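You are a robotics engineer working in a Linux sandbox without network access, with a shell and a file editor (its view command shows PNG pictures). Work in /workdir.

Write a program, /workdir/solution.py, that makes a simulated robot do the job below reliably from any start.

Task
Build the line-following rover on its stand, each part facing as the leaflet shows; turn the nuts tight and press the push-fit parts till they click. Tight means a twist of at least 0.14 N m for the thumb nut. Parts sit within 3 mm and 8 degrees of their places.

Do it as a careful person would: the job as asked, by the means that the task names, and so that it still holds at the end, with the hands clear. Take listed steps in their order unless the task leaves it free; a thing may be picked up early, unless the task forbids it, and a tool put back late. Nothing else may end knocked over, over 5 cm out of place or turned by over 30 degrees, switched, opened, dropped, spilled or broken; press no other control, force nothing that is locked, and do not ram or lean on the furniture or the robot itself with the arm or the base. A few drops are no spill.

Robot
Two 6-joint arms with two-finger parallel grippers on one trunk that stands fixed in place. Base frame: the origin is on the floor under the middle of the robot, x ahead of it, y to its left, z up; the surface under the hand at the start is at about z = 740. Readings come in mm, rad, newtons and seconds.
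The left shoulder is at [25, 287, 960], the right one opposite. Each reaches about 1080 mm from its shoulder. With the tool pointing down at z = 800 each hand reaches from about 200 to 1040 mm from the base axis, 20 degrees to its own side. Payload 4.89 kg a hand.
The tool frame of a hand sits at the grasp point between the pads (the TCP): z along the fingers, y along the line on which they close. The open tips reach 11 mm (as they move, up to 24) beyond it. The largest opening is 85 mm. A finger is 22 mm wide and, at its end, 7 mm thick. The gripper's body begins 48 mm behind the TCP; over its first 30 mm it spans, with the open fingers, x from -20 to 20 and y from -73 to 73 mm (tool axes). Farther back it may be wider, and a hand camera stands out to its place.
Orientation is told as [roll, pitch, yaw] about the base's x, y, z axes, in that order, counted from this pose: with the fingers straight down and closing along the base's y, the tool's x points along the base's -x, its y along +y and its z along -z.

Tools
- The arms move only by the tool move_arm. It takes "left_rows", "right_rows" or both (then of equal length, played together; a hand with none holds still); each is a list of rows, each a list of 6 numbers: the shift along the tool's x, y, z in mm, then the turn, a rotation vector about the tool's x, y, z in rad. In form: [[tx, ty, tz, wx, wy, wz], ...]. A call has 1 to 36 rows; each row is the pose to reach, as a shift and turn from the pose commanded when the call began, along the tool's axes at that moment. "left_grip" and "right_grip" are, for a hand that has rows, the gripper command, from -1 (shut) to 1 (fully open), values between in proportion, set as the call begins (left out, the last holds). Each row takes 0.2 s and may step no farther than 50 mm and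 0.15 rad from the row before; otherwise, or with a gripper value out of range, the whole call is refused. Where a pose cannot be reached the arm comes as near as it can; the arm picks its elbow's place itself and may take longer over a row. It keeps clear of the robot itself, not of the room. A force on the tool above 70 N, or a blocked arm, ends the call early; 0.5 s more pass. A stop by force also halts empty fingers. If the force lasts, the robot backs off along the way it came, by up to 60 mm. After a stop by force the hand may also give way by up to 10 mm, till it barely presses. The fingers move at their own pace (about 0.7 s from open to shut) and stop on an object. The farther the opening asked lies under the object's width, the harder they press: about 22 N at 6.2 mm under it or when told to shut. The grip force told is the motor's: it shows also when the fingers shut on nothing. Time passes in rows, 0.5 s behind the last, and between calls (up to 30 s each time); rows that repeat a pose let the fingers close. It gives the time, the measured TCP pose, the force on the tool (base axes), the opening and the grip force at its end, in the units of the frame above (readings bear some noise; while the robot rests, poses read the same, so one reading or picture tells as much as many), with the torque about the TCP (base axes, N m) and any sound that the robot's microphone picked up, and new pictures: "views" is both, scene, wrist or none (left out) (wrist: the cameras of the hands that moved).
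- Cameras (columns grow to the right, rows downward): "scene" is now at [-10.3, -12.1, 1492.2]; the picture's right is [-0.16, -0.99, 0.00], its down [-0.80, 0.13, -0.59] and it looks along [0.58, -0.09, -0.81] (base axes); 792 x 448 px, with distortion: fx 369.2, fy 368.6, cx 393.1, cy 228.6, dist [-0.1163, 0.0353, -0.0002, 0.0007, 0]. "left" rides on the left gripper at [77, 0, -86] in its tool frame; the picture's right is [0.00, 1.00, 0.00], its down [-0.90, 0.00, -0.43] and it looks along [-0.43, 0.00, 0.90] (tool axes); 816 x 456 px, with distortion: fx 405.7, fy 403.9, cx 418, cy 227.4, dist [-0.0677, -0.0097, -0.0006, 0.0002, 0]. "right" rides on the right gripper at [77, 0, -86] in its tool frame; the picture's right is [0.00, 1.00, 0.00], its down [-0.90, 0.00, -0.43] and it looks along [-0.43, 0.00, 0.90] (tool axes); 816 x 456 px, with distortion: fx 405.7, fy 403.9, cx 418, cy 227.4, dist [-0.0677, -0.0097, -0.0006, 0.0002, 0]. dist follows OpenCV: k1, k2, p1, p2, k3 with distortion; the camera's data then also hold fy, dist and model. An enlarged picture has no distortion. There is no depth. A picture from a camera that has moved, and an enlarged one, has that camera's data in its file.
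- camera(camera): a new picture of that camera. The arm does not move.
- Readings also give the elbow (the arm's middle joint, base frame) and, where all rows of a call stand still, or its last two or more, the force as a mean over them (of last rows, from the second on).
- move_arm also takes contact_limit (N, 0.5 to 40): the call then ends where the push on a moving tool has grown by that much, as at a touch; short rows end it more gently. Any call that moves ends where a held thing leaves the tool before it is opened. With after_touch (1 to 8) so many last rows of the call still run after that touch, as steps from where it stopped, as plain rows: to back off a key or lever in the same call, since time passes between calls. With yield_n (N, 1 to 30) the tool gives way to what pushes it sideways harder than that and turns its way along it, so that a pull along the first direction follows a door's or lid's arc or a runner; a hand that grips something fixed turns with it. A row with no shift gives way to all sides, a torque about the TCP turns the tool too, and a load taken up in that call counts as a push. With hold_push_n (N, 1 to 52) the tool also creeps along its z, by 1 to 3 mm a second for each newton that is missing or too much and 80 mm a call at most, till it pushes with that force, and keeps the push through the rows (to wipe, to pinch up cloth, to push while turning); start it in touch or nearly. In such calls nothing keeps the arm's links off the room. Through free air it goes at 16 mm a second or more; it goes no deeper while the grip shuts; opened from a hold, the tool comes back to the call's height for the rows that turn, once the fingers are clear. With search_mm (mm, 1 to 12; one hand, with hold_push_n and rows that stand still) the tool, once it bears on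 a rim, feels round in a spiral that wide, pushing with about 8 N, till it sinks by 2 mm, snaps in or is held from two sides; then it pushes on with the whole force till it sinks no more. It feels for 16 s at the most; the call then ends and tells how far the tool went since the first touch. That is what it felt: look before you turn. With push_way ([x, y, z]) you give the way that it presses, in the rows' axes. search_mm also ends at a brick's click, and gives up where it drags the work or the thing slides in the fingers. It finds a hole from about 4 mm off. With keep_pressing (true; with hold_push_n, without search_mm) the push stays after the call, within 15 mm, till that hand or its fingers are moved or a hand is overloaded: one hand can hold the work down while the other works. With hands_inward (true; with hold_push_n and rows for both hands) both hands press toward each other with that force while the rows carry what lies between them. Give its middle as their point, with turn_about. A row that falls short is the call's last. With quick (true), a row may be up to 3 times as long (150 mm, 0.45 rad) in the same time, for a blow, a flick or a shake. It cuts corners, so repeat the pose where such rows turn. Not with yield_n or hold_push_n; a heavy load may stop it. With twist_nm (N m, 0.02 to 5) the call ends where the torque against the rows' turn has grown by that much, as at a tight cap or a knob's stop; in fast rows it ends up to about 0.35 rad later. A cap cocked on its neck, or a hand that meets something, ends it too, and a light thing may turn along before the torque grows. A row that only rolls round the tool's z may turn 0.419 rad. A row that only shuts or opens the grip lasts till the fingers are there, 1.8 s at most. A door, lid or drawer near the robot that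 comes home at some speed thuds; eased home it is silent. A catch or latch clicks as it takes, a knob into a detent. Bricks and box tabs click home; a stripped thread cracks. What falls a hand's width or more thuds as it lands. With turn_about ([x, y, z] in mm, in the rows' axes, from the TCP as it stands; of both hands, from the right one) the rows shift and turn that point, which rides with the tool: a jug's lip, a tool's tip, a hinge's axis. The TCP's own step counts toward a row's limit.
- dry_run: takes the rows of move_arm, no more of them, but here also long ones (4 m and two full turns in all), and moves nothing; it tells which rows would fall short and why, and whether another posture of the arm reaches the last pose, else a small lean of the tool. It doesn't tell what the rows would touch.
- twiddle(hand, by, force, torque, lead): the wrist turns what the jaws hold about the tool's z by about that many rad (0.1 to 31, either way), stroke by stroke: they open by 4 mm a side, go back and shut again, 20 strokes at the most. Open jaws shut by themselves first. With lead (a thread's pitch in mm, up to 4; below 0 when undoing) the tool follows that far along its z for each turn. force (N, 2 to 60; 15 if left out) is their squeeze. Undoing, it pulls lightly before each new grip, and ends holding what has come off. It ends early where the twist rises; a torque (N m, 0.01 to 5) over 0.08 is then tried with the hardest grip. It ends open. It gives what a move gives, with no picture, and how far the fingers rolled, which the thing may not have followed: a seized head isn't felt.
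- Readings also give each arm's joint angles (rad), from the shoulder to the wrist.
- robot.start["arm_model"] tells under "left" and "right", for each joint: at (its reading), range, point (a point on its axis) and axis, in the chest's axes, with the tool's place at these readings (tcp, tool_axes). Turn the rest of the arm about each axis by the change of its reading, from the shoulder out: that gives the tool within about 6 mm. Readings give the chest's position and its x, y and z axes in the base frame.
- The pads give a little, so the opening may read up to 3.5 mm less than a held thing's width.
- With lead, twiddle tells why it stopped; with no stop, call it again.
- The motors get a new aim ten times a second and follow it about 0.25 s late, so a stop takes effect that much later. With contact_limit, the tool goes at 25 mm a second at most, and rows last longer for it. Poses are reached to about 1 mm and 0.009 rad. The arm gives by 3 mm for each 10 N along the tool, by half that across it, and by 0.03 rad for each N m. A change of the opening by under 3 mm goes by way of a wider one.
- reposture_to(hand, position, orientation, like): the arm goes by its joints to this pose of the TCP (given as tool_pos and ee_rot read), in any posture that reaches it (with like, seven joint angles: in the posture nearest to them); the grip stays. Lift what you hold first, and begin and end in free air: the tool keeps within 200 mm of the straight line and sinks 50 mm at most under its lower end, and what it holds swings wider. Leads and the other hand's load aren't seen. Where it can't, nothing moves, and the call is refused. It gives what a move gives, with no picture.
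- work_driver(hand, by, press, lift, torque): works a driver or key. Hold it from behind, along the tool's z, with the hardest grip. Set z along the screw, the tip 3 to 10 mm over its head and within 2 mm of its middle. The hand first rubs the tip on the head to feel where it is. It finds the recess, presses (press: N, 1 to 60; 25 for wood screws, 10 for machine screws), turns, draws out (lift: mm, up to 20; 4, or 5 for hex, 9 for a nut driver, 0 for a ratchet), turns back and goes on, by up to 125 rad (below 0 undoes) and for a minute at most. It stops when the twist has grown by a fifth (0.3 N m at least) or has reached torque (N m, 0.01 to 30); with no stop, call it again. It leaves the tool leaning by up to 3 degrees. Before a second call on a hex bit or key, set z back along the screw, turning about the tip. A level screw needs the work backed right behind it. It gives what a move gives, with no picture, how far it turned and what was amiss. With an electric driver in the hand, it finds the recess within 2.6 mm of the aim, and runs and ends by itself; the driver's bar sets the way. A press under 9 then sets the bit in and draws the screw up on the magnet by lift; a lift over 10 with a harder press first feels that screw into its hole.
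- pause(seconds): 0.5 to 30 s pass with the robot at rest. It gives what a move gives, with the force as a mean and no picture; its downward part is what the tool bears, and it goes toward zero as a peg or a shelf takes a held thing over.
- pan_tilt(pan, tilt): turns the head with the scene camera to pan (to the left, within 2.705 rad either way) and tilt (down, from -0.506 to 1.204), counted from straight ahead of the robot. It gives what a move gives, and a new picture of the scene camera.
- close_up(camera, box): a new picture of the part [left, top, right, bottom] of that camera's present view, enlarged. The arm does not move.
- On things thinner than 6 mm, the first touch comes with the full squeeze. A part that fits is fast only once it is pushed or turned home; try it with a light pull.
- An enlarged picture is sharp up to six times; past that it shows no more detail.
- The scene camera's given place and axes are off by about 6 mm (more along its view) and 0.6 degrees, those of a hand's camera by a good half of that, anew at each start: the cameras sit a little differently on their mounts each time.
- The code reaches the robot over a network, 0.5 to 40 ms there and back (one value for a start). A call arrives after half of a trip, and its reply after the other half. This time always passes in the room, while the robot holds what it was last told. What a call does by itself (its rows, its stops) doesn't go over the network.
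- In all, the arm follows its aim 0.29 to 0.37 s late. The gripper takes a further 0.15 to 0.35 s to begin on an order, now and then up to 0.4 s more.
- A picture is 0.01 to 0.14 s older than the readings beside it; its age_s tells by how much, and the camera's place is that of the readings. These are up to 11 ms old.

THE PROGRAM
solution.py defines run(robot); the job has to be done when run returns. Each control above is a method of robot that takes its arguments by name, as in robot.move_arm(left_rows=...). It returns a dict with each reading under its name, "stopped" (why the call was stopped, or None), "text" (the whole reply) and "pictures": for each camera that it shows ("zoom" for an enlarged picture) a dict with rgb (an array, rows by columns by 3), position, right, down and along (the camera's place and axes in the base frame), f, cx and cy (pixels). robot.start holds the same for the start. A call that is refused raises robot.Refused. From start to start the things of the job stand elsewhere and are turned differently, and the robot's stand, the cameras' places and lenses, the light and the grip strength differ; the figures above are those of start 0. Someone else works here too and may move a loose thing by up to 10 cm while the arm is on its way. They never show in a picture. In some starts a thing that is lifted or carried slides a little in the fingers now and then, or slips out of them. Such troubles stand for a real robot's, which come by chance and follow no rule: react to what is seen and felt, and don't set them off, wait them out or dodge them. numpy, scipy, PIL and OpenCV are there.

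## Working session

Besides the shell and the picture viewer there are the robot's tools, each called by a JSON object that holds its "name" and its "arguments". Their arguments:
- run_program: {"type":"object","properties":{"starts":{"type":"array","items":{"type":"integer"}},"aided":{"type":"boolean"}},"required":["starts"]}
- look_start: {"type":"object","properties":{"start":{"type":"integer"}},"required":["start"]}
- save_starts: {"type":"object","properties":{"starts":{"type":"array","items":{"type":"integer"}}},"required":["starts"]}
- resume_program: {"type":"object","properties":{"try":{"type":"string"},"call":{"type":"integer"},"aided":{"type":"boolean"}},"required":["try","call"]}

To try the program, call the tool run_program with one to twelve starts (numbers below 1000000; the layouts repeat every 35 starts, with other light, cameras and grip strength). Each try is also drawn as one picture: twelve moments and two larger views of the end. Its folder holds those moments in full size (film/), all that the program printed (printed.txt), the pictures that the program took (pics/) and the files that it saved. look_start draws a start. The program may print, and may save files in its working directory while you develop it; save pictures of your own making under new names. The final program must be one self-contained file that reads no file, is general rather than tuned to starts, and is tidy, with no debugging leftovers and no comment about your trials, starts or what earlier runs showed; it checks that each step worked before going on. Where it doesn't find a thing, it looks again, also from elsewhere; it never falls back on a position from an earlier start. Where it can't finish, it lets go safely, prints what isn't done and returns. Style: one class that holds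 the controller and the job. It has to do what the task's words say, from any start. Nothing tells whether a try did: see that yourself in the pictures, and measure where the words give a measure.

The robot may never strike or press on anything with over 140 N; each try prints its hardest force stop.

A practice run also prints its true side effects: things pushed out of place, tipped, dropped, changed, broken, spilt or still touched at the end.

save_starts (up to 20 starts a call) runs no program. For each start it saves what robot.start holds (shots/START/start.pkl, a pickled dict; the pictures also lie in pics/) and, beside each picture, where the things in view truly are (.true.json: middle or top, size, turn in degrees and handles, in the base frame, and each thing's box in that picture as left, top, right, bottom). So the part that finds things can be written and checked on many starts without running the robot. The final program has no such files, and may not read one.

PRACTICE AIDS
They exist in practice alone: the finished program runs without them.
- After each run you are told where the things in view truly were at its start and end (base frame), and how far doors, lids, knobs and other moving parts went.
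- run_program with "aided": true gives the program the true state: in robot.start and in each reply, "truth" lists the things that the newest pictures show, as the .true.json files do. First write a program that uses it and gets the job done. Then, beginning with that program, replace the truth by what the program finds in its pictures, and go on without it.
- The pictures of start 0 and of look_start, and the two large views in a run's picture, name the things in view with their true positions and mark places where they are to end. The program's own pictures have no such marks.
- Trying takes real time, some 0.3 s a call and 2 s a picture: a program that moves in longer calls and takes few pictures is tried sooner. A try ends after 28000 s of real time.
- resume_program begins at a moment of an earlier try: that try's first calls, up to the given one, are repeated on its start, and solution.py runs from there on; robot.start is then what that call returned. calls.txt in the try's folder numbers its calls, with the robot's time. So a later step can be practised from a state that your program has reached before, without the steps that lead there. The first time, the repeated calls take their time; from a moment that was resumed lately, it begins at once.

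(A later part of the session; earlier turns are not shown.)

```bash
cd /workdir && sed -n 480,660p src/f_job.py
```

```text
            return cost + more - plan.least

        return cheapest(options, extra, patience=60)[1]

    def plan_seating(self, part, step, things):
        """The best way to carry a part straight to its seat, or None."""
        base = self.bases[step.on].pose
        seats = base @ np.array(look_alikes(step.kind, step.pose))

        def goals(grip):
            tools = seats @ grip.tool
            outward = (unit((tools - self.chassis)[:, :3, 3] * (1, 1, 0)) * tools[:, :3, 0]).sum(1)
            costs = 3 * lean_of(tools) + 0.15 * (1 + outward)
            return [(costs[i], seats[i]) for i in np.nonzero((lean_of(tools) < step.kind.lean) & (slope_of(tools) < 0.05))[0]]

        return self.plan(part, things, goals, base[:3, :3] @ step.way * (step.kind.engage + 6))

    def free_spots(self, part, avoid):
        """Level places with room for a part and the fingers.

        First come the roomy ones that are near, that both hands reach well and that are far from the table's edge.
        """
        grid = self.relief(self.known(part), apply(self.chassis, (10, 0, 0)), (200, 400))
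        tops = grid[..., 2].astype(np.float32)

        def disc(radius):
            return cv2.getStructuringElement(cv2.MORPH_ELLIPSE, (2 * int(radius / 6) + 1,) * 2)

        cramped, found = np.clip(cv2.dilate(tops, disc(95)) - tops - 12, 0, 20), []
        remote = (np.hypot(grid[..., 0] - 60, np.abs(grid[..., 1]) + 420) + 0.5 * np.linalg.norm(grid - part.pose[:3, 3], axis=2)
                  + 3 * np.maximum(self.chassis[0, 3] - 70 - grid[..., 0], 0))
        for margin in (30, 15):
            room = disc(size_of(part.body) + margin)
            level = (cv2.dilate(tops, room) - cv2.erode(tops, room) < 2) & (tops < self.table + 10)
            level[:len(room) // 2] = False
            costs = remote + 10 * (30 - margin) + 12 * cramped
            found += [(cost, place) for cost, place in zip(costs[level], grid[level])
                      if all(np.hypot(*(place - other)[:2]) > 90 for other in avoid)]
        kept = []
        for _, place in sorted(found, key=lambda pair: pair[0]):
            if len(kept) < 8 and all(np.linalg.norm(place - other) > 60 for other in kept):
                kept.append(place)
        return kept

    def plan_relay(self, part, things, avoid, awkward):
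        """The best way to put a part down in a free place, as nearly upright as can be, or None."""
        stands = [pose(place + 3 * Z, turn(Z * yaw)) for place in self.free_spots(part, avoid)
                  for yaw in (0, np.pi / 2, -np.pi / 2, np.pi)]
        ups, rests = [(0, up) for up in part.kind.rests] + [(20, part.pose[2, :3])] * awkward, []
        for cost, up in ups:
            axes = between(up, Z)
            upset, height = np.arccos(np.clip(up[2], -1, 1)), lowest(part.body, axes)
            rests += [(cost + 6 * upset + 0.03 * height, place)
                      for place in look_alikes(part.kind, pose(height * Z, axes), np.pi / 4)]
        costs, places = (np.array(column) for column in zip(*rests))

        def goals(grip):
            tools = places @ grip.tool
            totals = costs + lean_of(tools) ** 2 + 4 * slope_of(tools)
            fit = np.nonzero((slope_of(tools) < (0.55 if awkward else 0.05)) & (lean_of(tools) < 0.95))[0]
            return [(totals[i] + 0.06 * rank, stand @ places[i])
                    for i in fit[np.argsort(totals[fit])[:4 if awkward else 2]] for rank, stand in enumerate(stands)]

        return self.plan(part, things, goals, play=10, awkward=awkward)

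    def plan_prod(self, step, things):
        """The best hand and pose for pressing on a part in its seat with the shut finger tips, or None."""
        way, place, cloud = self.way(step), self.seat_of(step), self.obstacles(things)
        spot = place[:3, 3] + way * (step.kind.body.skin @ (way @ place[:3, :3])).min()
        options = []
        for hand, yaw, lean in itertools.product(SIDE, np.arange(8) * np.pi / 4, (0, 0.3, -0.3)):
            axes = self.chassis[:3, :3] @ downward(yaw, lean)
            ahead, across, along = way @ axes
            if along > 0.25 and abs(across) < 0.05:
                contact = np.array([11 * np.sign(ahead) * (lean != 0), 0, tip(0)])
                options.append((abs(lean), (hand, pose(spot - axes @ contact, axes))))
        return cheapest(options, lambda option: self.hardship(
            option[0], shifted(option[1], -3 * way), (0, 0), cloud, way * 12))[1]

    def plan_push(self, part, cloud, way, length):
        """The cost of pushing a part along a level way with the shut finger tips, and the hand and its first pose."""
        own = self.obstacles([part])
        low, high = own.mins[2], own.maxes[2]

        def room(push):
            tool = pose(np.r_[part.pose[:2, 3], push.height + 11 * np.sin(abs(push.lean))], push.axes) @ pose(-tip(0) * Z)
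            while nearest(gripper(0, 0), tool, own, 3, 2) < 2:
                tool = shifted(tool, -1.5 * way)
            push.start = tool
            return max(self.hardship(push.hand, shifted(tool, way * length * share), (0, 0), cloud)
                       for share in (0, 0.5, 1))

        heading = np.arctan2(way[1], way[0])
        return cheapest([(abs(lean) + 0.1 * (height - low),
                          Record(hand=hand, axes=downward(heading + yaw, lean), lean=lean, height=height))
                         for hand in SIDE for yaw in np.arange(4) * np.pi / 2 for lean in (0, 0.4, -0.4, 0.8, -0.8)
                         for height in np.linspace(low + 0.5, high - 3, 3)], room)

    def plan_shove(self, part, things, avoid):
        """The best way to push a part that no hand can take to where one can, or None."""
        cloud, options = self.obstacles(things), []
        touching = min(nearest(part.body.solids, shifted(part.pose, 2 * Z), cloud, 0), 0)
        for length, heading in itertools.product((35, 15), np.arange(16) * np.pi / 8):
            way = turn(Z * heading) @ X
            places = [shifted(part.pose, way * far + 2 * Z) for far in range(length, 0, -5)]
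            free = all(nearest(part.body.solids, place, cloud, 0) > touching - 0.5 for place in places)
            if free and (way[0] > -0.1 or places[0][0, 3] > self.chassis[0, 3] - 150):
                cost = -cloud.query(places[0][:3, 3] + 30 * Z)[0] / 20
                options.append((cost, Record(way=way, length=length)))

        def extra(shove):
            cost, shove.push = self.plan_push(part, cloud, shove.way, shove.length + 3)
            there = thing(part.kind, shifted(part.pose, shove.way * shove.length))
            return cost / 10 + (0 if cost == np.inf or self.plan_relay(there, things, avoid, False) else 20)

        return cheapest(options, extra, patience=12)[1]

    def in_the_way(self, part, hand, tool, way_in, opening, load=None):
        """The other loose parts that a hand, or its load, would touch at a tool pose or before it."""
        return [t for t in self.loose if t is not part and any(
            clearance(hand, p, opening, self.obstacles([t]), -np.inf, load, 4) < ROOM
            for p in (tool, shifted(tool, -way_in)))]

    # ------------------------------------------------------------ handling

    def holding(self, hand):
        return self.load is not None and abs(self.width(hand) - self.load.grip.width + 0.8) < 3

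    def dropped(self, hand):
        return self.load is not None and not self.holding(hand)

    def grasp(self, part, plan):
        """Closes the fingers on a part as planned. False if it has been moved, or if the fingers don't get it."""
        hand, grip = plan.hand, plan.grip
        self.use(hand)
        if not self.travel(hand, plan.place @ grip.tool @ pose(-55 * Z), plan.opening):
            return False
        view = self.look(hand, part.pose[:3, 3], 1.2 * size_of(part.body) + 10, self.screens(part))
        place = refine(part.body, plan.place, part.views[-2:] + [view], (1.5, 0.8))[0]
        fit = rate(part.body, place, [view], 0.6)
        if fit.share < 0.6 * FOUND and fit.amount > 30:
            return False
        goal = nearest_alike(part.kind, place, plan.place) @ grip.tool
        down = self.move(hand, goal @ pose(-32 * Z)) and self.move(hand, goal, stride=8, contact_limit=5)
        if (down and self.home_in(hand, goal, 0.8)) or gap(self.tool(hand), goal)[0] < 2:
            self.stay(hand, 1, 0)
            held = inverse(self.tool(hand)) @ goal @ inverse(grip.tool)
            held[1, 3] = inverse(grip.tool)[1, 3]
            self.load = Record(kind=part.kind, body=part.body, grip=grip, pose=held)
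            if self.holding(hand):
                self.forget(part)
                return True
            self.load = None
            self.stay(hand, 1, plan.opening)
        self.mishaps.append((hand, goal))
        self.back_off(hand)
        return False

    def lift(self, hand, way=Z):
        self.move(hand, shifted(self.tool(hand), 25 * way), stride=10, contact_limit=12)

    def let_go(self, hand, play):
        """Opens the fingers a little and draws the hand back. Gives the part, now loose, where it was last felt."""
        part, width = thing(self.load.kind, self.tool(hand) @ self.load.pose), self.load.grip.width
        self.load = None
        self.loose.append(part)
        self.stay(hand, 1, min(width + play, OPEN))
        self.back_off(hand)
        return part

    def lose(self, hand):
        """Takes note that the part has slipped out of the fingers."""
        self.astray.append(thing(self.load.kind, self.tool(hand) @ self.load.pose))
        self.load = None
        self.back_off(hand, 25)

    def put_down(self, hand, place):
        """Sets the held part down at a pose, or failing that, right below where it is."""
        goal = place @ inverse(self.load.pose)
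        if self.holding(hand) and self.travel(hand, shifted(goal, 20 * Z)):
            self.move(hand, shifted(goal, -4 * Z), stride=3, contact_limit=3)
```

```bash
cd /workdir && cat src/c_parts.py && cat dev/tail_log.py dev/inject.py
```

```text
# ---------------------------------------------------------------- the kit
# Every part is described as it sits on the finished rover: x to the back, y to the left, z up.

UP, ALL_WAYS = [Z], [Z, -Z, X, -X, Y, -Y]
HALF_TURN = {name: pose(axes=turn(np.pi * axis)) for name, axis in zip('xyz', (X, Y, Z))}


def hold(centre, across, width, face, depth, aside=np.zeros(3)):
    """A way to grip: its middle, the line of closing, the width and the size of the face that the pads may touch.

    The fingers point at a spot `aside` from the middle, and at best their tips go `depth` past it.
    """
    lines = [np.linspace(-size / 2, size / 2, 11 if size else 1) for size in face]
    return Record(centre=centre + aside, across=across, width=width, depth=depth,
                  touch=np.array(list(itertools.product(*lines))) - aside)


def kind(name, solids, rests, holds=(), colour='any', spin=None, flip=None, engage=0.0, push=0.0, lean=0.55,
         spacing=2.0):
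    """A sort of thing.

    It may rest with any of `rests` pointing up, looks the same when turned about axis `spin` or by half a turn
    about axis `flip`, first meets its seat `engage` short of home, and goes home with a force of `push` while the
    gripper leans by `lean` at most.
    """
    return Record(name=name, body=shape(solids, spacing), rests=[unit(up) for up in rests], holds=holds,
                  colour=COLOUR[colour], spin=spin, flips=[pose()] + ([HALF_TURN[flip]] if flip else []),
                  engage=engage, push=push, lean=lean)


def motor(colour, side):
    solids = [box(colour, (-6, 0, 0), (43.6, 21.6, 22.1), 1), box('metal', (21.8, 0, 0), (12, 21.4, 22.2), 1.3),
              box('white', (-6.1, 0, 11.1), (36.1, 13, 0.1)), rod('brass', (11.9, side * 13.5, 0), 1, 8.8, 5.4),
              rod('metal', (11.9, side * 19.8, 0), 1, 4.95, 18, 0.5)]
    holds = [hold((x, 0, 0), Y, 21.6, (22, 0, 19), 2) for x in (-7.5, -15)]
    holds += [hold((-7.5, 0, 0), Z, 22, (22, 18, 0), 2), hold((0, 0, 0), X, 55.6, (0, 18, 19), 2)]
    return kind(colour + ' motor', solids, [Z, -Z, X, -X, side * Y, (0.4, -side * 0.9, 0)], holds, colour,
                engage=5, push=22)


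RED_MOTOR, BLUE_MOTOR = motor('red', 1), motor('blue', -1)
WHEEL = kind('wheel', [rod('black', (0, 0, 0), 1, 56.2, 18, 3.2), rod('yellow', (0, 9, 0), 1, 44.1, 0.1),
                       rod('yellow', (0, -9, 0), 1, 44.1, 0.1), rod('yellow', (0, 8, 0), 1, 14, 6),
                       rod('black', (0, 11, 0), 1, 5.6, 0.1)],
             [Z, Y, -Y], [hold((0, y, 0), X, 56, (0, 8, 0), 6) for y in (-3, 3)], 'yellow',
             spin=1, engage=12.6, push=4.5, lean=0.85)
CELL = kind('cell', [rod('purple', (6.25, 0, 0), 0, 17.95, 52.5, 1.4), rod('red', (-25.75, 0, 0), 0, 17.95, 11.5, 1.4),
                     rod('metal', (32.5, 0, 0), 0, 13.8, 0.1), rod('metal', (-31.8, 0, 0), 0, 6, 0.6)],
            [Z, X, -X], [hold((x, 0, 0), Y, 18, (30, 0, 0), 4.5) for x in (0, 12, -12)], 'purple',
            spin=0, engage=14, push=27)
SENSOR = kind('line sensor', [box('green', (0, 0, 0), (22, 16, 20.6), 2.1), rod('white', (0, 0, 10.7), 2, 5.85, 0.8)],
              ALL_WAYS, [hold((0, 0, 0), Y, 16, (18, 0, 17), 1), hold((0, 0, 0), X, 22, (0, 12, 17), 1),
                         hold((0, 0, 0.4), Z, 21, (4, 4, 0), 4)],
              'green', flip='z', engage=6, push=22)
SPACER = kind('spacer', [rod('white', (0, 0, 0), 2, 12, 29.7), rod('any', (0, 0, 14.85), 2, 5.65, 0.1),
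                         rod('any', (0, 0, -14.85), 2, 5.65, 0.1)],
              [Z, X], [hold((0, 0, 5), Y, 12, (0, 0, 18), 4), hold((0, 0, -2), Y, 12, (0, 0, 24), 2)], 'white',
              spin=2, flip='x', engage=45, spacing=1.5)
DECK = kind('deck', [box('orange', (0, 0, -2), (99.8, 115.7, 4))]
            + frame('black', (20, 0, 2.95), (46.8, 56.7, 5.9), 2.5) + frame('black', (-36, 0, 5.9), (14.5, 24.7, 11.8), 2.4)
            + [rod('any', (x, side * y, 0), 2, 5.8, 0.1) for x, y in ((-38, 44), (38, 49)) for side in (1, -1)],
            UP, [hold((20, 0, 3), Y, 57, (40, 0, 6), 2), hold((-36, 0, 6), Y, 25, (14, 0, 12), 4),
                 hold((20, 0, 3), X, 47, (0, 40, 6), 2), hold((-36, 0, 6), X, 15, (0, 24, 12), 4)], 'orange',
            engage=15, spacing=3.0)
NUT = kind('thumb nut', [rod('brass', (0, 0, 1.8), 2, 19.1, 9), rod('brass', (0, 0, -4.5), 2, 10.7, 3.6),
                         rod('any', (0, 0, 6.3), 2, 5.7, 0.1), rod('any', (0, 0, -6.3), 2, 5.7, 0.1)],
           [Z, -Z, X, (0.65, 0, 0.76)],
           [hold((0, 0, 1.8), Y, 21, (0, 0, 9), 0.5), hold((0, 0, 1.8), Y, 21, (0, 0, 9), 6, -9 * Z)],
           'brass', spin=2, engage=11, lean=0.05, spacing=1.5)
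CONTROLLER = kind('controller', [box('teal', (0, 0, 0), (39.9, 49.7, 19.4), 2.2), box('white', (7, 0, 9.7), (13, 34, 0.1)),
                                 rod('green', (-11, 0, 10.2), 2, 7.7, 1)],
                  ALL_WAYS, [hold((0, 0, 0), Y, 50, (36, 0, 15), 1), hold((0, 0, 0), X, 40, (0, 46, 15), 1),
                             hold((0, 0, 0), Z, 19, (36, 46, 0), 1)], 'teal', engage=6, push=22)
SONAR = kind('sonar', [box('blue', (0, 0, 0), (12, 44, 25.2), 2), box('black', (0, 0, -18.7), (7.5, 17.8, 12.3), 0.6)]
             + [rod('metal', (-9.75, y, -0.15), 0, 16, 7.5, 0.5) for y in (12, -12)]
             + [rod('black', (-13.5, y, -0.15), 0, 12.2, 0.1) for y in (12, -12)],
             ALL_WAYS, [hold((0, 0, 0), Y, 44, (10, 0, 22), 3), hold((-3.75, 0, 0), X, 19.5, (0, 22, 8), 4)],
             'blue', engage=12, push=22, lean=0.85)
MAST = kind('mast', [rod('metal', (0, 0, -33.5), 2, 8, 13, 0.6), rod('black', (0, 0, -3.7), 2, 13.6, 46.6, 0.8),
                     rod('amber', (0, 0, 27.2), 2, 21.8, 15.2, 0.7), rod('amber', (0, 0, 34.5), 2, 17.9, 11.5, 2.8)],
            [Z, (1, 0, -0.11)], [hold((0, 0, 27), Y, 22, (0, 0, 14), 6), hold((0, 0, 3), Y, 14, (0, 0, 24), 4)],
            'amber', spin=2, engage=12.5, push=22, lean=1.1)

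STUDS = [(-53, 44), (-53, -44), (23, 49), (23, -49)]
CHASSIS = kind('chassis', [box('metal', (0, 0, -1.5), (199.6, 115.4, 3)), rod('black', (80.1, 0, 6.3), 2, 15.6, 12.6),
                           rod('any', (80.1, 0, 12.6), 2, 8.6, 0.1), box('black', (-7, 0, 1), (72.5, 59.6, 2))]
               + [box('black', (x, 0, 7.85), (2.7, 59.6, 15.7)) for x in (-41.9, 27.9)]
               + [rod('metal', (x, y, 22.4), 2, 4.8, 44.8, 0.5) for x, y in STUDS]
               + [solid for side, colour in ((1, 'red'), (-1, 'blue')) for solid in
                  frame('black', (67.1, side * 43, 2.45), (62.8, 28.7, 4.9), 2.7)
                  + frame('black', (-83.1, side * 26, 2.95), (28.8, 22.8, 5.9), 2.7)
                  + [box(colour, (67.1, side * 43, 0.1), (53.8, 19.8, 0.1)), box('red', (-30.8, side * 17, 2.1), (12.3, 12.3, 0.1))]
                  + [box('black', (x, side * y, 5.6), (9.4, 2.65, 11.2)) for x in (-31, 17) for y in (6.1, 27.9)]],
               UP, colour='black', spacing=3.0)
STAND = kind('stand', [box('any', (0, 0, -30.5), (219, 150, 3)), box('any', (0, 0, -17), (208, 124, 27))], UP, spacing=3.0)
TABLE_BELOW_CHASSIS = 32.0


def board(side, fixtures):
    cradle = [box('wood', (55, -side * 89 + y, 4), (50, 3, 8)) for y in (13, -13)]
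    return kind('board', [box('wood', (0, 0, -4), (220, 260, 8))] + cradle + fixtures, UP, colour='wood', spacing=3.0)


BOARDS = {1: board(1, [rod('wood', (63, y, 5), 2, 4.5, 10) for y in (-26, 16, 58, 100)]
                   + [box('wood', (-52, y, 2), (40, 3, 4)) for y in (-25, -6, 30, 49)]),
          -1: board(-1, [rod('wood', (-7, -51, 6), 2, 19, 12), rod('any', (-7, -51, 12), 2, 9, 0.1),
                         box('wood', (-75, -51, 4), (15, 25, 8))])}
DECK_REST = kind('deck rest', [box('wood', (0, y, 0), (89.5, 9.6, 11.6)) for y in (30, -30)]
                 + [box('wood', (0, 0, -3.6), (11.6, 50.4, 4.4))], UP, colour='wood', flip='z', spacing=3.0)
LEAFLET = kind('leaflet', [box('white', (0, 0, 0), (3, 426, 303))], [(-0.5, 0, 0.866)], colour='white', spacing=8.0)


def seat(part, place, axes=np.eye(3), way=-Z, on='chassis'):
    """Where a part belongs on the chassis or on the deck, and the way it goes in."""
    return Record(kind=part, pose=pose(place, axes), way=way, on=on)


STEPS = ([seat(RED_MOTOR, (67.1, 43, 11.2)), seat(BLUE_MOTOR, (67.1, -43, 11.2)),
          seat(WHEEL, (79, 70.2, 11.2), turn(np.pi * Z), -Y), seat(WHEEL, (79, -70.2, 11.2), way=Y)]
         + [seat(CELL, (-7, y, 11)) for y in (17, -17)] + [seat(SENSOR, (-83.1, y, 10.1)) for y in (26, -26)]
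         + [seat(SPACER, (x, y, 15)) for x, y in STUDS] + [seat(DECK, (-15, 0, 34))]
         + [seat(NUT, (x, y, 40.3)) for x, y in STUDS]
         + [seat(CONTROLLER, (20, 0, 9.5), on='deck'), seat(SONAR, (-36, 0, 24.9), on='deck'), seat(MAST, (80.1, 0, 40))])


def due(part):
    """How many clicks or tight twists it takes to make a part fast."""
    return int(part.push > 0 or part is NUT)


def look_alikes(part, place, step=np.pi / 12):
    """All the poses in which the part is the same as at this one."""
    if part.spin is None:
        return [place @ flip for flip in part.flips]
    axis = np.eye(3)[part.spin]
    level = np.cross(Z, place[:3, part.spin]) @ place[:3, :3]
    if np.linalg.norm(level) > 0.05:
        place = place @ pose(axes=between(part.holds[0].across, level * np.sign(level @ part.holds[0].across + 1e-9)))
    return [place @ pose(axes=turn(axis * angle)) @ flip
            for flip in part.flips for angle in np.arange(0, 2 * np.pi - 1e-6, step)]


def difference(part, a, b):
    """Distance and angle between two poses of a part, its symmetry aside."""
    if part.spin is None:
        return min((gap(a @ flip, b) for flip in part.flips), key=lambda g: g[1])
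    along = max((a @ flip)[:3, part.spin] @ b[:3, part.spin] for flip in part.flips)
    return gap(a, b)[0], np.arccos(np.clip(along, -1, 1))


def nearest_alike(part, place, like):
    """The look-alike of a pose that is turned least from another."""
    place = max((place @ flip for flip in part.flips), key=lambda p: -gap(p, like)[1] if part.spin is None
                else p[:3, part.spin] @ like[:3, part.spin])
    if part.spin is None:
        return place
    return pose(place[:3, 3], between(like[:3, part.spin], place[:3, part.spin]) @ like[:3, :3])


def lowest(body, axes):
    """How far the body reaches below its origin when turned so."""
    return -(body.skin @ axes[2]).min()


def thing(part, place, share=1.0):
    """A thing of some kind at a pose in the room, and the share of evidence that there is for it."""
    return Record(kind=part, body=part.body, pose=place, share=share)


def size_of(body):
    return np.linalg.norm(body.skin, axis=1).max()
import pickle,time,traceback,os,json
_RESUME=None; _UNTIL=99; _SKIP=True; _LIMIT=3600; ATTEMPTS=12
np.set_printoptions(precision=2,suppress=True,linewidth=200)
_B=RoverBuilder; _LOG=[]; _T0=time.time(); _OUT=open('trace.txt','w'); _N=[0]; _CPU={}
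def _say(*a): print(f'[{time.time()-_T0:4.0f}s c{_N[0]}]',*a,file=_OUT,flush=True)
def _brief(T): return f"{T[:3,3].round(1)} z{T[:3,2].round(2)} x{T[:3,0].round(2)}"
def _tw(a,b): return (twist_between(a,b)*[1,1,1,57.3,57.3,57.3]).round(2)
def _wrap(name,after=None,before=None):
    f=getattr(_B,name)
    def g(self,*a,**k):
        pre=before(self,*a,**k) if before else None
        t=time.process_time(); r=f(self,*a,**k); _CPU[name]=_CPU.get(name,0)+time.process_time()-t
        if after: after(self,r,pre,*a,**k)
        return r
    setattr(_B,name,g)
def _extra(st): return [l for l in st['text'].split('\n') if not l.startswith(('left','right','chest','head','time','hardest'))]
_wrap('picture',lambda s,r,p,*a: setattr(s,'_pic',{**r[0],'rgb':cv2.imencode('.jpg',r[0]['rgb'],[1,97,cv2.IMWRITE_JPEG_SAMPLING_FACTOR,cv2.IMWRITE_JPEG_SAMPLING_FACTOR_444])[1]}))
def _look(s,v,p,hand,point,radius,screens=()):
    v.n=len(_LOG); _LOG.append(dict(hand=hand,tool=v.tool,width=s.width(hand),pic=s._pic,point=np.array(point),radius=radius,call=_N[0],load=s.load and (s.load.kind.name,s.load.pose.copy()),step=len(STEPS)-len(s.to_do)))
_wrap('look',_look)
_CREEP=[None]; _TRUTH=[]
def _true(p,since=8):
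    c=[t for n,t in _TRUTH[-400:] if n>_N[0]-since and 'centre' in t]
    if not c: return ''
    t=min(c[::-1],key=lambda t:np.linalg.norm(np.array(t['centre'])-p)); return f"TRUE {t['name']} d{(np.array(t['centre'])-p).round().astype(int)} tilt {t.get('tilt')}"
def _d(s,hand):
    g=getattr(s,'_goal',None); return (s.tool(hand)-g)[:3,3].round(1) if g is not None else s.tool(hand)[:3,3]
def _play(s,r,p,hand,poses,opening=None,**o):
    x=[('touch' if 'as was asked' in l else l[:130]) for l in _extra(s.state)]
    if _CREEP[0] is not None:
        way=_CREEP[0][0]; _CREEP[0].append(f"{-_d(s,hand)@way:.1f}:{s.resistance(hand,way):.0f}"+(lambda a:'('+','.join(f'{v:.0f}' for v in a)+')' if np.linalg.norm(a)>1.5 else '')(s.force(hand)+way*s.resistance(hand,way))+''.join('!'+l.replace('heard: ','') for l in x))
    elif x: _say('   .',o,'d',_d(s,hand),'F',s.state[hand+'_wrist_force'],'w',s.width(hand),x)
def _adv0(s,hand,way,length,most): _CREEP[0]=[way]; return _d(s,hand)
def _adv(s,r,p,hand,way,length,most):
    _say('   adv',most,p,' '.join(_CREEP[0][1:]),_d(s,hand),'F',s.state[hand+'_wrist_force'],'w',s.width(hand)); _CREEP[0]=None
_wrap('advance',_adv,_adv0)
_wrap('play',_play)
_wrap('travel',lambda s,r,p,hand,goal,*a,**k: r or _say('  TRAVEL FAILED',hand,_brief(goal),'from',_brief(s.tool(hand))))
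_wrap('go_and_look',lambda s,r,p,hand,pt,*a,**k: r or _say('  NO LOOK',hand,pt))
def _surv(s,r,p):
    _say('chassis',_brief(s.chassis),[(h,_tw(HAND_CAMERA,s.mounts[h])) for h in SIDE],'missing',{x.kind.name:s.missing(x.kind) for x in STEPS if s.missing(x.kind)>0},'weak',[(t.kind.name,round(t.share,2)) for t in s.loose if t.share<0.35]); s._survey=[(t.kind.name,t.pose.copy()) for t in s.known()]
_wrap('survey',_surv)
_wrap('find_parts'); _wrap('calibrate'); _wrap('find_furniture'); _wrap('sweep')
def _loc(s,r,p,part):
    vs=getattr(part,'views',[]); f=rate(part.body,part.pose,vs)
    _say(' locate',part.kind.name,r,_brief(part.pose),'moved',np.round(difference(part.kind,p,part.pose),2),'views',[v.n for v in vs],'share',round(f.share,2),_true(part.pose[:3,3]))
    _LOG[-1].setdefault('notes',[]).append(('locate',part.kind.name,part.pose.copy(),[v.n for v in vs],r))
_wrap('locate',_loc,lambda s,part: part.pose.copy())
_wrap('hunt',lambda s,r,p,part,near: _say(' HUNT',part.name,near,'missing',s.missing(part),[(_brief(t.pose),round(t.share,2),_true(t.pose[:3,3],60)) for t in s.loose if t.kind is part and all(t is not u for u in p)]),lambda s,*a: list(s.loose))
def _plan(name):
    def f(s,r,p,part,*a,**k):
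        if not r: return _say(' '+name,'NONE')
        t=r.place@r.grip.tool; g=r.goal@r.grip.tool
        _say(' '+name,'AWKWARD' if name=='RELAY' and a[-1] else '',r.hand,'w',r.grip.width,'open',r.opening,'cost',round(r.grip.cost,1),'take z',t[:3,2].round(2),'goal',_brief(g),'spare',round(posture(r.hand,t).spare))
    return f
_wrap('plan_seating',_plan('plan')); _wrap('plan_relay',_plan('RELAY'))
_wrap('plan_shove',lambda s,r,p,part,*a: _say(' SHOVE',part.kind.name,r and (r.way,r.length,r.push.hand,_brief(r.push.start))))
_wrap('grasp',lambda s,r,p,part,plan: _say(' take' if r else ' TAKE FAILED','w',s.width(plan.hand),r and _tw(inverse(plan.grip.tool),s.load.pose),'view',len(_LOG)-1))
def _aim(s,r,p,hand,step,place):
    s._goal=r; _say(' aim held',_tw(p[0],s.load.pose),'base',_tw(p[1],s.bases[step.on].pose),'view',len(_LOG)-1)
    _LOG[-1].setdefault('notes',[]).append(('aim',s.load.kind.name,s.load.pose.copy(),s.bases[step.on].pose.copy()))
_wrap('aim',_aim,lambda s,hand,step,place:(s.load.pose.copy(),s.bases[step.on].pose.copy()))
def _ins(s,r,p,hand,step,goal): r or _say(' INSERT FAILED')
_wrap('insert',_ins)
_wrap('tighten',lambda s,r,p,hand,*a: _say(' tighten owed',s.owed,_d(s,hand)))
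_wrap('let_go',lambda s,r,p,*a: setattr(s,'_goal',None))
_wrap('put_down',lambda s,r,p,*a: _say(' put down',s.loose[-1].kind.name,_brief(s.loose[-1].pose)))
_wrap('lose',lambda s,r,p,*a: _say(' LOST',s.astray[-1].kind.name,_brief(s.astray[-1].pose)))
_rate=rate; _FIT=[None]
def rate(*a,**k):
    _FIT[0]=_rate(*a,**k); return _FIT[0]
def _trk(s,r,p,base,views,part): s._moved=_tw(p,base.pose)
_wrap('track',_trk,lambda s,base,*a: base.pose.copy())
def _sec(s,r,p,part,step,views,*a):
    f=_FIT[0]; seat=s.bases[step.on].pose@step.pose
    _LOG[-1].setdefault('notes',[]).append(('seated',step.kind.name,s.bases[step.on].pose.copy(),f.pose.copy()))
    _say(' seated' if r else ' NOT SEATED','view',len(_LOG)-1,_tw(seat,nearest_alike(part.kind,f.pose,seat)),'share',round(f.share,2),'owed',s.owed,'base',s._moved)
_wrap('secure',_sec)
def _prod(s,r,p,step,things):
    if r: s._goal=r[1]
    _say(' PROD',step.kind.name,r and (r[0],_brief(r[1])),'share',round(_FIT[0].share,2))
_wrap('plan_prod',_prod)
_wrap('in_the_way',lambda s,r,p,*a: r and _say(' IN THE WAY',[(t.kind.name,t.pose[:3,3].round()) for t in r]))
_KINDS={k.name:k for k in [RED_MOTOR,BLUE_MOTOR,WHEEL,CELL,SENSOR,SPACER,DECK,NUT,CONTROLLER,SONAR,MAST,CHASSIS,STAND,DECK_REST,LEAFLET]}
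_KINDS.update({'b1':BOARDS[1],'b-1':BOARDS[-1]}); _NAME={id(k):n for n,k in _KINDS.items()}
_STATES={}
def _pack(t): return (_NAME[id(t.kind)],t.pose.tolist())
def _do(s,step):
    n=len(STEPS)-len(s.to_do); _say('==',n,step.kind.name)
    _STATES[n]=dict(lens={k:[p['f'],p['cx'],p['cy'],p['rgb'].shape] for k,p in s.robot.start['pictures'].items()},call=_N[0],n=n,table=s.table,mounts={h:m.tolist() for h,m in s.mounts.items()},bases={k:_pack(t) for k,t in s.bases.items()},furniture=[_pack(t) for t in s.furniture],loose=[_pack(t) for t in s.loose])
    json.dump(_STATES,open('states.json','w'))
_wrap('do',None,_do)
def _restore(s,S):
    up=lambda p: thing(_KINDS[p[0]],np.array(p[1]))
    s.table=S['table']; s.mounts={h:np.array(m) for h,m in S['mounts'].items()}; s.bases={k:up(p) for k,p in S['bases'].items()}
    s.furniture=[up(p) for p in S['furniture']]; s.loose=[up(p) for p in S['loose']]; s.to_do=list(STEPS[S['n']:]); s.done=list(STEPS[:S['n']]); _N[0]=S['call']
    for st in STEPS[:S['n']]:
        if st.kind is not DECK:
            base=s.bases[st.on]; base.body=shape(base.body.solids+moved(st.kind.body.solids,st.pose),base.body.spacing)
    s.to_do_all=s.to_do
class _Count:
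    def __init__(s,r): s._r=r
    def __getattr__(s,n):
        v=getattr(s._r,n)
        if n=='start' and _RESUME: return {**v,'pictures':{k:dict(f=f,cx=cx,cy=cy,rgb=np.zeros(sh,np.uint8)) for k,(f,cx,cy,sh) in _RESUME['lens'].items()}}
        if n in('start','Refused'): return v
        def f(*a,**k):
            _N[0]+=1; r=v(*a,**k)
            for t in r.get('truth') or []: _TRUTH.append((_N[0],t))
            if n=='twiddle': _say('   twiddle',r[k['hand']+'_tool_pos'],_extra(r))
            return r
        return f
def _dump(b):
    import resource; _say('mem',resource.getrusage(0).ru_maxrss//1000) if not b.to_do or len(b.to_do)==20 else None
    pickle.dump(dict(log=_LOG,mounts=b.mounts,table=b.table,truth=_TRUTH,things=getattr(b,'_survey',[(t.kind.name,t.pose) for t in b.known()])),open('log.pkl','wb'))
def run(robot):
    b=_B(_Count(robot))
    if _RESUME:
        _restore(b,_RESUME); b.survey=lambda: None
        if 'left_tool_pos' not in b.state: b.state=robot.pause(seconds=0.5)
    _real_do=b.do
    def _dev_do(step):
        if len(STEPS)-len(b.to_do)>=_UNTIL or time.time()-_T0>_LIMIT: return False
        try: ok=_real_do(step)
        except RuntimeError as e:
            if not _SKIP: raise
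            _say('ERROR',e); ok=False
        if not ok: _say('STEP FAILED'); print('failed',len(STEPS)-len(b.to_do),step.kind.name)
        _dump(b)
        return ok or (_SKIP and step.kind is not DECK)
    b.do=_dev_do
    try: b.build()
    except Exception: traceback.print_exc(); traceback.print_exc(file=_OUT)
    _say('cpu',{k:round(v) for k,v in _CPU.items() if v>2})
    _dump(b)
    print('real',round(time.time()-_T0),'s;',{w:n for w in('FAILED','NOT SEATED','HUNT','LOST','pop','thud','RELAY','PROD','ERROR','Traceback','leant','INJECT','AWKWARD','SHOVE') if (n:=open('trace.txt').read().count(w))})
# practice only: opens the fingers during some carries, and skips the tightening
_LIMIT=9000
_rng=np.random.default_rng(); _inj={}; _P=0.55
_travel0=_B.travel; _play0=_B.play; _arm=[False]
def _travel(s,hand,goal,opening=None):
    n=len(s.to_do)
    _arm[0]=s.load is not None and _inj.get(n,0)<1 and _rng.random()<_P
    try: return _travel0(s,hand,goal,opening)
    finally: _arm[0]=False
def _playi(s,hand,poses,opening=None,**o):
    if not _arm[0]: return _play0(s,hand,poses,opening,**o)
    _arm[0]=False; _inj[len(s.to_do)]=1
    k=max(0,int(len(poses)*_rng.random()**0.6)-3)
    if k and not _play0(s,hand,poses[:k]): return False
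    w=s.width(hand); _play0(s,hand,(poses[k:]+[poses[-1]]*4)[:4],min(w+9,85))
    _say('  INJECT',s.load.kind.name,_brief(s.tool(hand)@s.load.pose),'rel',(s.tool(hand)@s.load.pose-s.chassis)[:3,3].round())
    _play0(s,hand,[shifted(s.tool(hand),Z*z) for z in (0,0,15,30,30)],85); _play0(s,hand,[s.tool(hand)],0)
    return False
_B.travel=_travel; _B.play=_playi
def _tight(s,hand,step): s.owed-=1; s._stub=True
_B.tighten=_tight
_secure0=_B.secure
def _secure(s,part,step,views,*a):
    if getattr(s,'_stub',False):
        s._stub=False; return s.accept(part,step,s.seat_of(step))
    return _secure0(s,part,step,views,*a)
_B.secure=_secure
```

```bash
cd /workdir && cat src/d_arm.py && cat dev/tr.py dev/off.py dev/tools.py
```

```text
# ---------------------------------------------------------------- the arms

SIDE = {'left': 1, 'right': -1}
OPEN = 85.0
HAND_CAMERA = pose((77, 0, -86), np.array([[0, 1, 0], [-0.9026, 0, -0.4305], [-0.4305, 0, 0.9026]]).T)
WRIST_RANGE = 2.95
JOINT_RADIUS = 90.0


def tip(width):
    """How far the finger tips reach past the grasp point at an opening."""
    return np.sqrt(57.13 ** 2 - (37.57 - (OPEN - width) / 2) ** 2) - 32.74


def fingers(inner, outer=None):
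    """The room that the fingers take at an opening, or while they move between two."""
    outer = inner if outer is None else outer
    end, start = tip(inner), tip(outer)

    def pair(half, near, far, top, bottom):
        near, far = inner / 2 + near, outer / 2 + far
        return [box('black', (0, side * (near + far) / 2, (start - top + end - bottom) / 2),
                    (2 * half, far - near, end - bottom - start + top)) for side in (1, -1)]

    return pair(11, 0, 7.5, 38, 0) + pair(7, 7, 14, 42, 6) + pair(19.5, 0, 33, 55, 39)


def gripper(inner, outer):
    """The room that the whole gripper takes."""
    knee = tip(inner) - 52
    return fingers(inner, outer) + [
        box('black', (0, 0, (knee - 95) / 2), (40, 135 + 16 * outer / OPEN, knee + 95)),
        rod('black', (0, 0, -135), 2, 76, 110), box('black', (67, 0, -95.5), (58, 40, 35)),
        box('black', (-44, 0, -99), (22, 34, 42)), rod('black', (0, 0, -245), 2, 125, 120)]


def posture(hand, tool):
    """How the arm stands for a tool pose: the last joint's angle, the reach to spare, and points along the wrist."""
    mirror = np.array([1, -SIDE[hand], 1])
    across, closing, along, place = tool[:3].T * mirror
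    shoulder = np.array([60, -420, 960])
    wrist = place - 242 * along - shoulder
    pan = np.arctan2(wrist[1], wrist[0]) - np.arcsin(134 / max(np.hypot(wrist[0], wrist[1]), 135))
    ahead, aside = np.array([[np.cos(pan), np.sin(pan), 0], [-np.sin(pan), np.cos(pan), 0]])
    link = unit((along @ ahead) * Z - along[2] * ahead)
    forearm_end = wrist - 100 * link - 134 * aside
    reach = np.linalg.norm(forearm_end)
    spare = min(817 - reach, reach - 200, 400 * (0.85 - abs(along @ aside)), 400 * (0.9 - link[2]),
                wrist[0] - 190, 720 - wrist[1])
    joints = forearm_end + np.outer((0, 67, 134), aside)
    return Record(roll=np.arctan2(link @ closing, -link @ across), spare=spare, joints=(joints + shoulder) * mirror)


def reachable(hand, tool, spare=12):
    stance = posture(hand, tool)
    return stance.spare > spare and abs(stance.roll) < WRIST_RANGE and tool[1, 3] * SIDE[hand] > -280


def path(hand, start, end, stride=40.0):
    """Poses along the straight line between two, turning the way that the last joint allows."""
    swing = turn_vector(between(start[:3, 2], end[:3, 2]))
    first, last = posture(hand, start).roll, posture(hand, end).roll

    def at(share):
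        tool = pose(start[:3, 3] + share * (end[:3, 3] - start[:3, 3]), turn(share * swing) @ start[:3, :3])
        return tool @ pose(axes=turn(Z * (first + share * (last - first) - posture(hand, tool).roll)))

    count = int(max(gap(start, end)[0] / stride, abs(last - first) / 0.13, np.linalg.norm(swing) / 0.13)) + 1
    while True:
        poses = [at(share) for share in np.arange(1, count) / count] + [end]
        if count > 100 or all(gap(a, b)[1] < 0.135 for a, b in zip([start] + poses, poses)):
            return poses
        count += 1 + count // 5


def cloud_of(points):
    return cKDTree(points, leafsize=32, balanced_tree=False, compact_nodes=False)


def nearest(solids, place, cloud, most, least=-np.inf):
    """How near a cloud of points comes to some solids at a pose: up to `most`, and only roughly if under `least`."""
    for solid in solids:
        if most < least:
            break
        close = cloud.query_ball_point(apply(place, solid.centre), np.linalg.norm(solid.half) + max(most, 0))
        if close:
            most = min(most, distance([solid], (cloud.data[close] - place[:3, 3]) @ place[:3, :3]).min())
    return most


def clearance(hand, tool, opening, cloud, floor, load=None, most=25, least=-np.inf):
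    """How near the arm, with its fingers between two openings and with its load, comes to a cloud or the floor."""
    solids, joints = gripper(*opening), posture(hand, tool).joints
    bottom = tool[2, 3] + min(s.centre @ tool[2, :3] - s.half @ np.abs(tool[2, :3]) for s in solids)
    most = min(most, bottom - floor, joints[:, 2].min() - JOINT_RADIUS - floor)
    if load:
        place = tool @ load.pose
        most = min(most, apply(place, load.body.corners)[:, 2].min() - floor)
        most = nearest(load.body.solids, place, cloud, most, least)
    most = nearest(solids, tool, cloud, most, least)
    return min(most, cloud.query(joints, distance_upper_bound=JOINT_RADIUS + max(most, 0))[0].min() - JOINT_RADIUS)


def grips(part, awkward):
    """The ways to hold a part that keep the gripper off it, each with the tool's pose in the part's frame and a cost.

    The awkward ones have the part beside the middle of the pads, or pinch it from its ends.
    """
    ways, own, found = list(part.holds), cloud_of(part.body.skin), []
    if awkward and part.spin is not None:
        axis, size = np.eye(3)[part.spin], part.body.high - part.body.low
        ways.append(hold((part.body.high + part.body.low) / 2, axis, size @ axis, 0.55 * size * (1 - axis), 4))
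    for (rank, way), sign, angle, less, aside in itertools.product(
            enumerate(ways), (1, -1), np.arange(24) * np.pi / 12, (0, 1.5, 3, 5, 7, 9), (0, 4, -4, 8, -8)):
        if (aside != 0 or rank == len(part.holds)) != awkward:
            continue
        across, depth = sign * way.across, way.depth - less
        along = turn(across * angle) @ np.roll(way.across, 1)
        axes = np.c_[np.cross(across, along), across, along]
        touch = way.touch @ axes
        bite = np.minimum(depth - touch[:, 2], 11 - np.abs(touch[:, 0] - aside)).max()
        tool = pose(way.centre + axes @ (aside, 0, depth - tip(way.width)), axes)
        if bite >= 2 and nearest(gripper(way.width + 2, way.width + 8), tool, own, 1, 0.4) > 0.4:
            cost = 0.3 * rank + 0.15 * less + 0.5 * max(4 - bite, 0) + 0.1 * abs(aside)
            found.append(Record(tool=tool, width=way.width, cost=cost))
    return found


def lean_of(tool):
    """How far the fingers point away from straight down."""
    return np.arccos(np.clip(-tool[..., 2, 2], -1, 1))


def slope_of(tool):
    """How far the line of closing is from level."""
    return np.abs(tool[..., 2, 1])


def cheapest(options, extra, patience=8):
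    """The least total and its option among (cost, option) pairs.

    `extra` is slow, so it is asked only if need be, and only `patience` more times once an option works.
    """
    least, best = np.inf, None
    for cost, option in sorted(options, key=lambda pair: pair[0]):
        patience -= best is not None
        if cost >= least or patience < 0:
            break
        total = cost + extra(option)
        if total < least:
            least, best = total, option
    return least, best
"""tr.py RUN [first [last]] : compact trace of the steps that were not smooth"""
import sys,glob,re
for d in sorted(glob.glob(f'/workdir/runs/{sys.argv[1]}*')):
    txt=open(d+'/trace.txt').read(); parts=re.split(r'(?m)^(?=\[[^\]]*\] == )',txt); print('#####',d.split('/')[-1],re.sub(r'array|\s+',' ',parts[0])[-90:].strip())
    sel=list(map(int,sys.argv[2:]))
    for p in parts[1:]:
        n=int(p.split('== ')[1].split()[0]); L=p.strip().split('\n'); t=[int(x) for x in re.findall(r'\[ *(\d+)s',p)]
        flags={w:c for w in('FAILED','NOT SEATED','HUNT','LOST','pop','thud','RELAY','ERROR','Traceback','IN THE WAY','NO LOOK','False','adv 5.5','adv 2.5','leant','AWKWARD','INJECT','SHOVE') if (c:=p.count(w))>(w.startswith('adv'))}
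        if not sel:
            if flags: print(f' {n} {L[0].split(" ",3)[-1].split("== ")[-1]} {t[-1]-t[0]}s',flags)
        elif sel[0]<=n<=sel[-1]:
            for l in L: print(re.sub(r'\s+',' ',re.sub(r' x\[[^\]]*\]|array|\.0+(?=\D)| F \[[^\]]*\]','',l))[:210])
"""offline builder from a run's saved state"""
import glob,json,pickle,time,os
exec(open('/workdir/dev/tools.py').read())
KINDS.update({'b1':BOARDS[1],'b-1':BOARDS[-1]})
np.set_printoptions(precision=2,suppress=True,linewidth=200)
def offline(run,n):
    run=glob.glob(f'/workdir/runs/{run}*')[0]; S=json.load(open(run+'/states.json'))[str(n)]
    s=RoverBuilder(Record(start={})); up=lambda p: thing(KINDS[p[0]],np.array(p[1]))
    s.table=S['table']; s.mounts={h:np.array(m) for h,m in S['mounts'].items()}; s.bases={k:up(p) for k,p in S['bases'].items()}
    s.furniture=[up(p) for p in S['furniture']]; s.loose=[up(p) for p in S['loose']]; s.to_do=list(STEPS[S['n']:])
    for st in STEPS[:S['n']]:
        if st.kind is not DECK:
            base=s.bases[st.on]; base.body=shape(base.body.solids+moved(st.kind.body.solids,st.pose),base.body.spacing)
    return s
def log(run): return pickle.load(open(glob.glob(f'/workdir/runs/{run}*')[0]+'/log.pkl','rb'))
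exec(open('/workdir/dev/lib.py').read())
def undist(pic):
    if 'dist' not in pic: return pic
    K=np.array([[pic['f'],0,pic['cx']],[0,pic['fy'],pic['cy']],[0,0,1]]); N=K.copy(); N[1,1]=K[0,0]
    return {**pic,'rgb':cv2.undistort(pic['rgb'],K,np.array(pic['dist'],float),None,N)}
def cam_of(pic):
    R=np.array([pic['right'],pic['down'],pic['along']],float).T; u,_,vt=np.linalg.svd(R); return pose(pic['position'],u@vt)
def paint(view,things,sc=1):
    im=cv2.resize(np.clip(view.rgb[:,:,::-1],0,255).astype(np.uint8),None,fx=sc,fy=sc,interpolation=cv2.INTER_CUBIC)
    for body,T in things:
        o=outline(body,apply(inverse(T),view.eye)); P=apply(T,o.points); ok=seen(view,P)
        for (u,v),cr in zip(((project(view,P)+0.5)*sc-0.5)[ok],o.crease[ok]): cv2.circle(im,(int(u*16),int(v*16)),14,(0,255,0) if cr else (255,0,255),-1,cv2.LINE_AA,4)
    return im
def crop(view,things,centre,r,size=300):
    im=paint(view,things,2); u,v=project(view,np.array(centre,float))*2; s=r*2*view.focal/np.linalg.norm(view.eye-centre)
    return cv2.warpAffine(im,np.array([[size/2/s,0,size/2-u*size/2/s],[0,size/2/s,size/2-v*size/2/s]]),(size,size),flags=cv2.INTER_AREA)
def sheet(ims,cols,out='/workdir/tmp/m.png'):
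    ims=list(ims); H=max(i.shape[0] for i in ims); W=max(i.shape[1] for i in ims)
    ims=[cv2.copyMakeBorder(i,0,H-i.shape[0],0,W-i.shape[1],0) for i in ims]
    while len(ims)%cols: ims.append(np.zeros_like(ims[0]))
    cv2.imwrite(out,np.vstack([np.hstack(ims[i:i+cols]) for i in range(0,len(ims),cols)]))
def brief(T): return f"{T[:3,3].round(1)} z{T[:3,2].round(2)} x{T[:3,0].round(2)}"
def crop(view,things,centre,r,size=300):
    u,v=project(view,np.array(centre,float)); s=r*view.focal/np.linalg.norm(view.eye-centre); k=size/2/s
    im=cv2.warpAffine(np.clip(view.rgb[:,:,::-1],0,255).astype(np.uint8),np.array([[k,0,size/2-u*k],[0,k,size/2-v*k]]),(size,size),flags=cv2.INTER_CUBIC)
    for body,T in things:
        o=outline(body,apply(inverse(T),view.eye)); P=apply(T,o.points); ok=seen(view,P)
        for (a,b),cr in zip(((project(view,P)-(u,v))*k+size/2)[ok],o.crease[ok]): cv2.circle(im,(int(a*16),int(b*16)),16,(0,255,0) if cr else (255,0,255),-1,cv2.LINE_AA,4)
    return im
KINDS={k.name:k for k in [RED_MOTOR,BLUE_MOTOR,WHEEL,CELL,SENSOR,SPACER,DECK,NUT,CONTROLLER,SONAR,MAST,CHASSIS,STAND,DECK_REST,LEAFLET]}
def view_from(e,mounts=None):
    if e['pic']['rgb'].ndim<3: e={**e,'pic':{**e['pic'],'rgb':cv2.imdecode(e['pic']['rgb'],1)}}
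    m=HAND_CAMERA if mounts is None else mounts[e['hand']]
    v=make_view(e['pic'],e['tool']@m,[(shape(fingers(e['width']),50),e['tool'])]); v.tool=e['tool']; v.hand=e['hand']; return v
def things_from(D):
    return [thing(KINDS.get(n) or BOARDS[1 if T[1,3]>D['things'][0][1][1,3] else -1],T) for n,T in D['things']]
```

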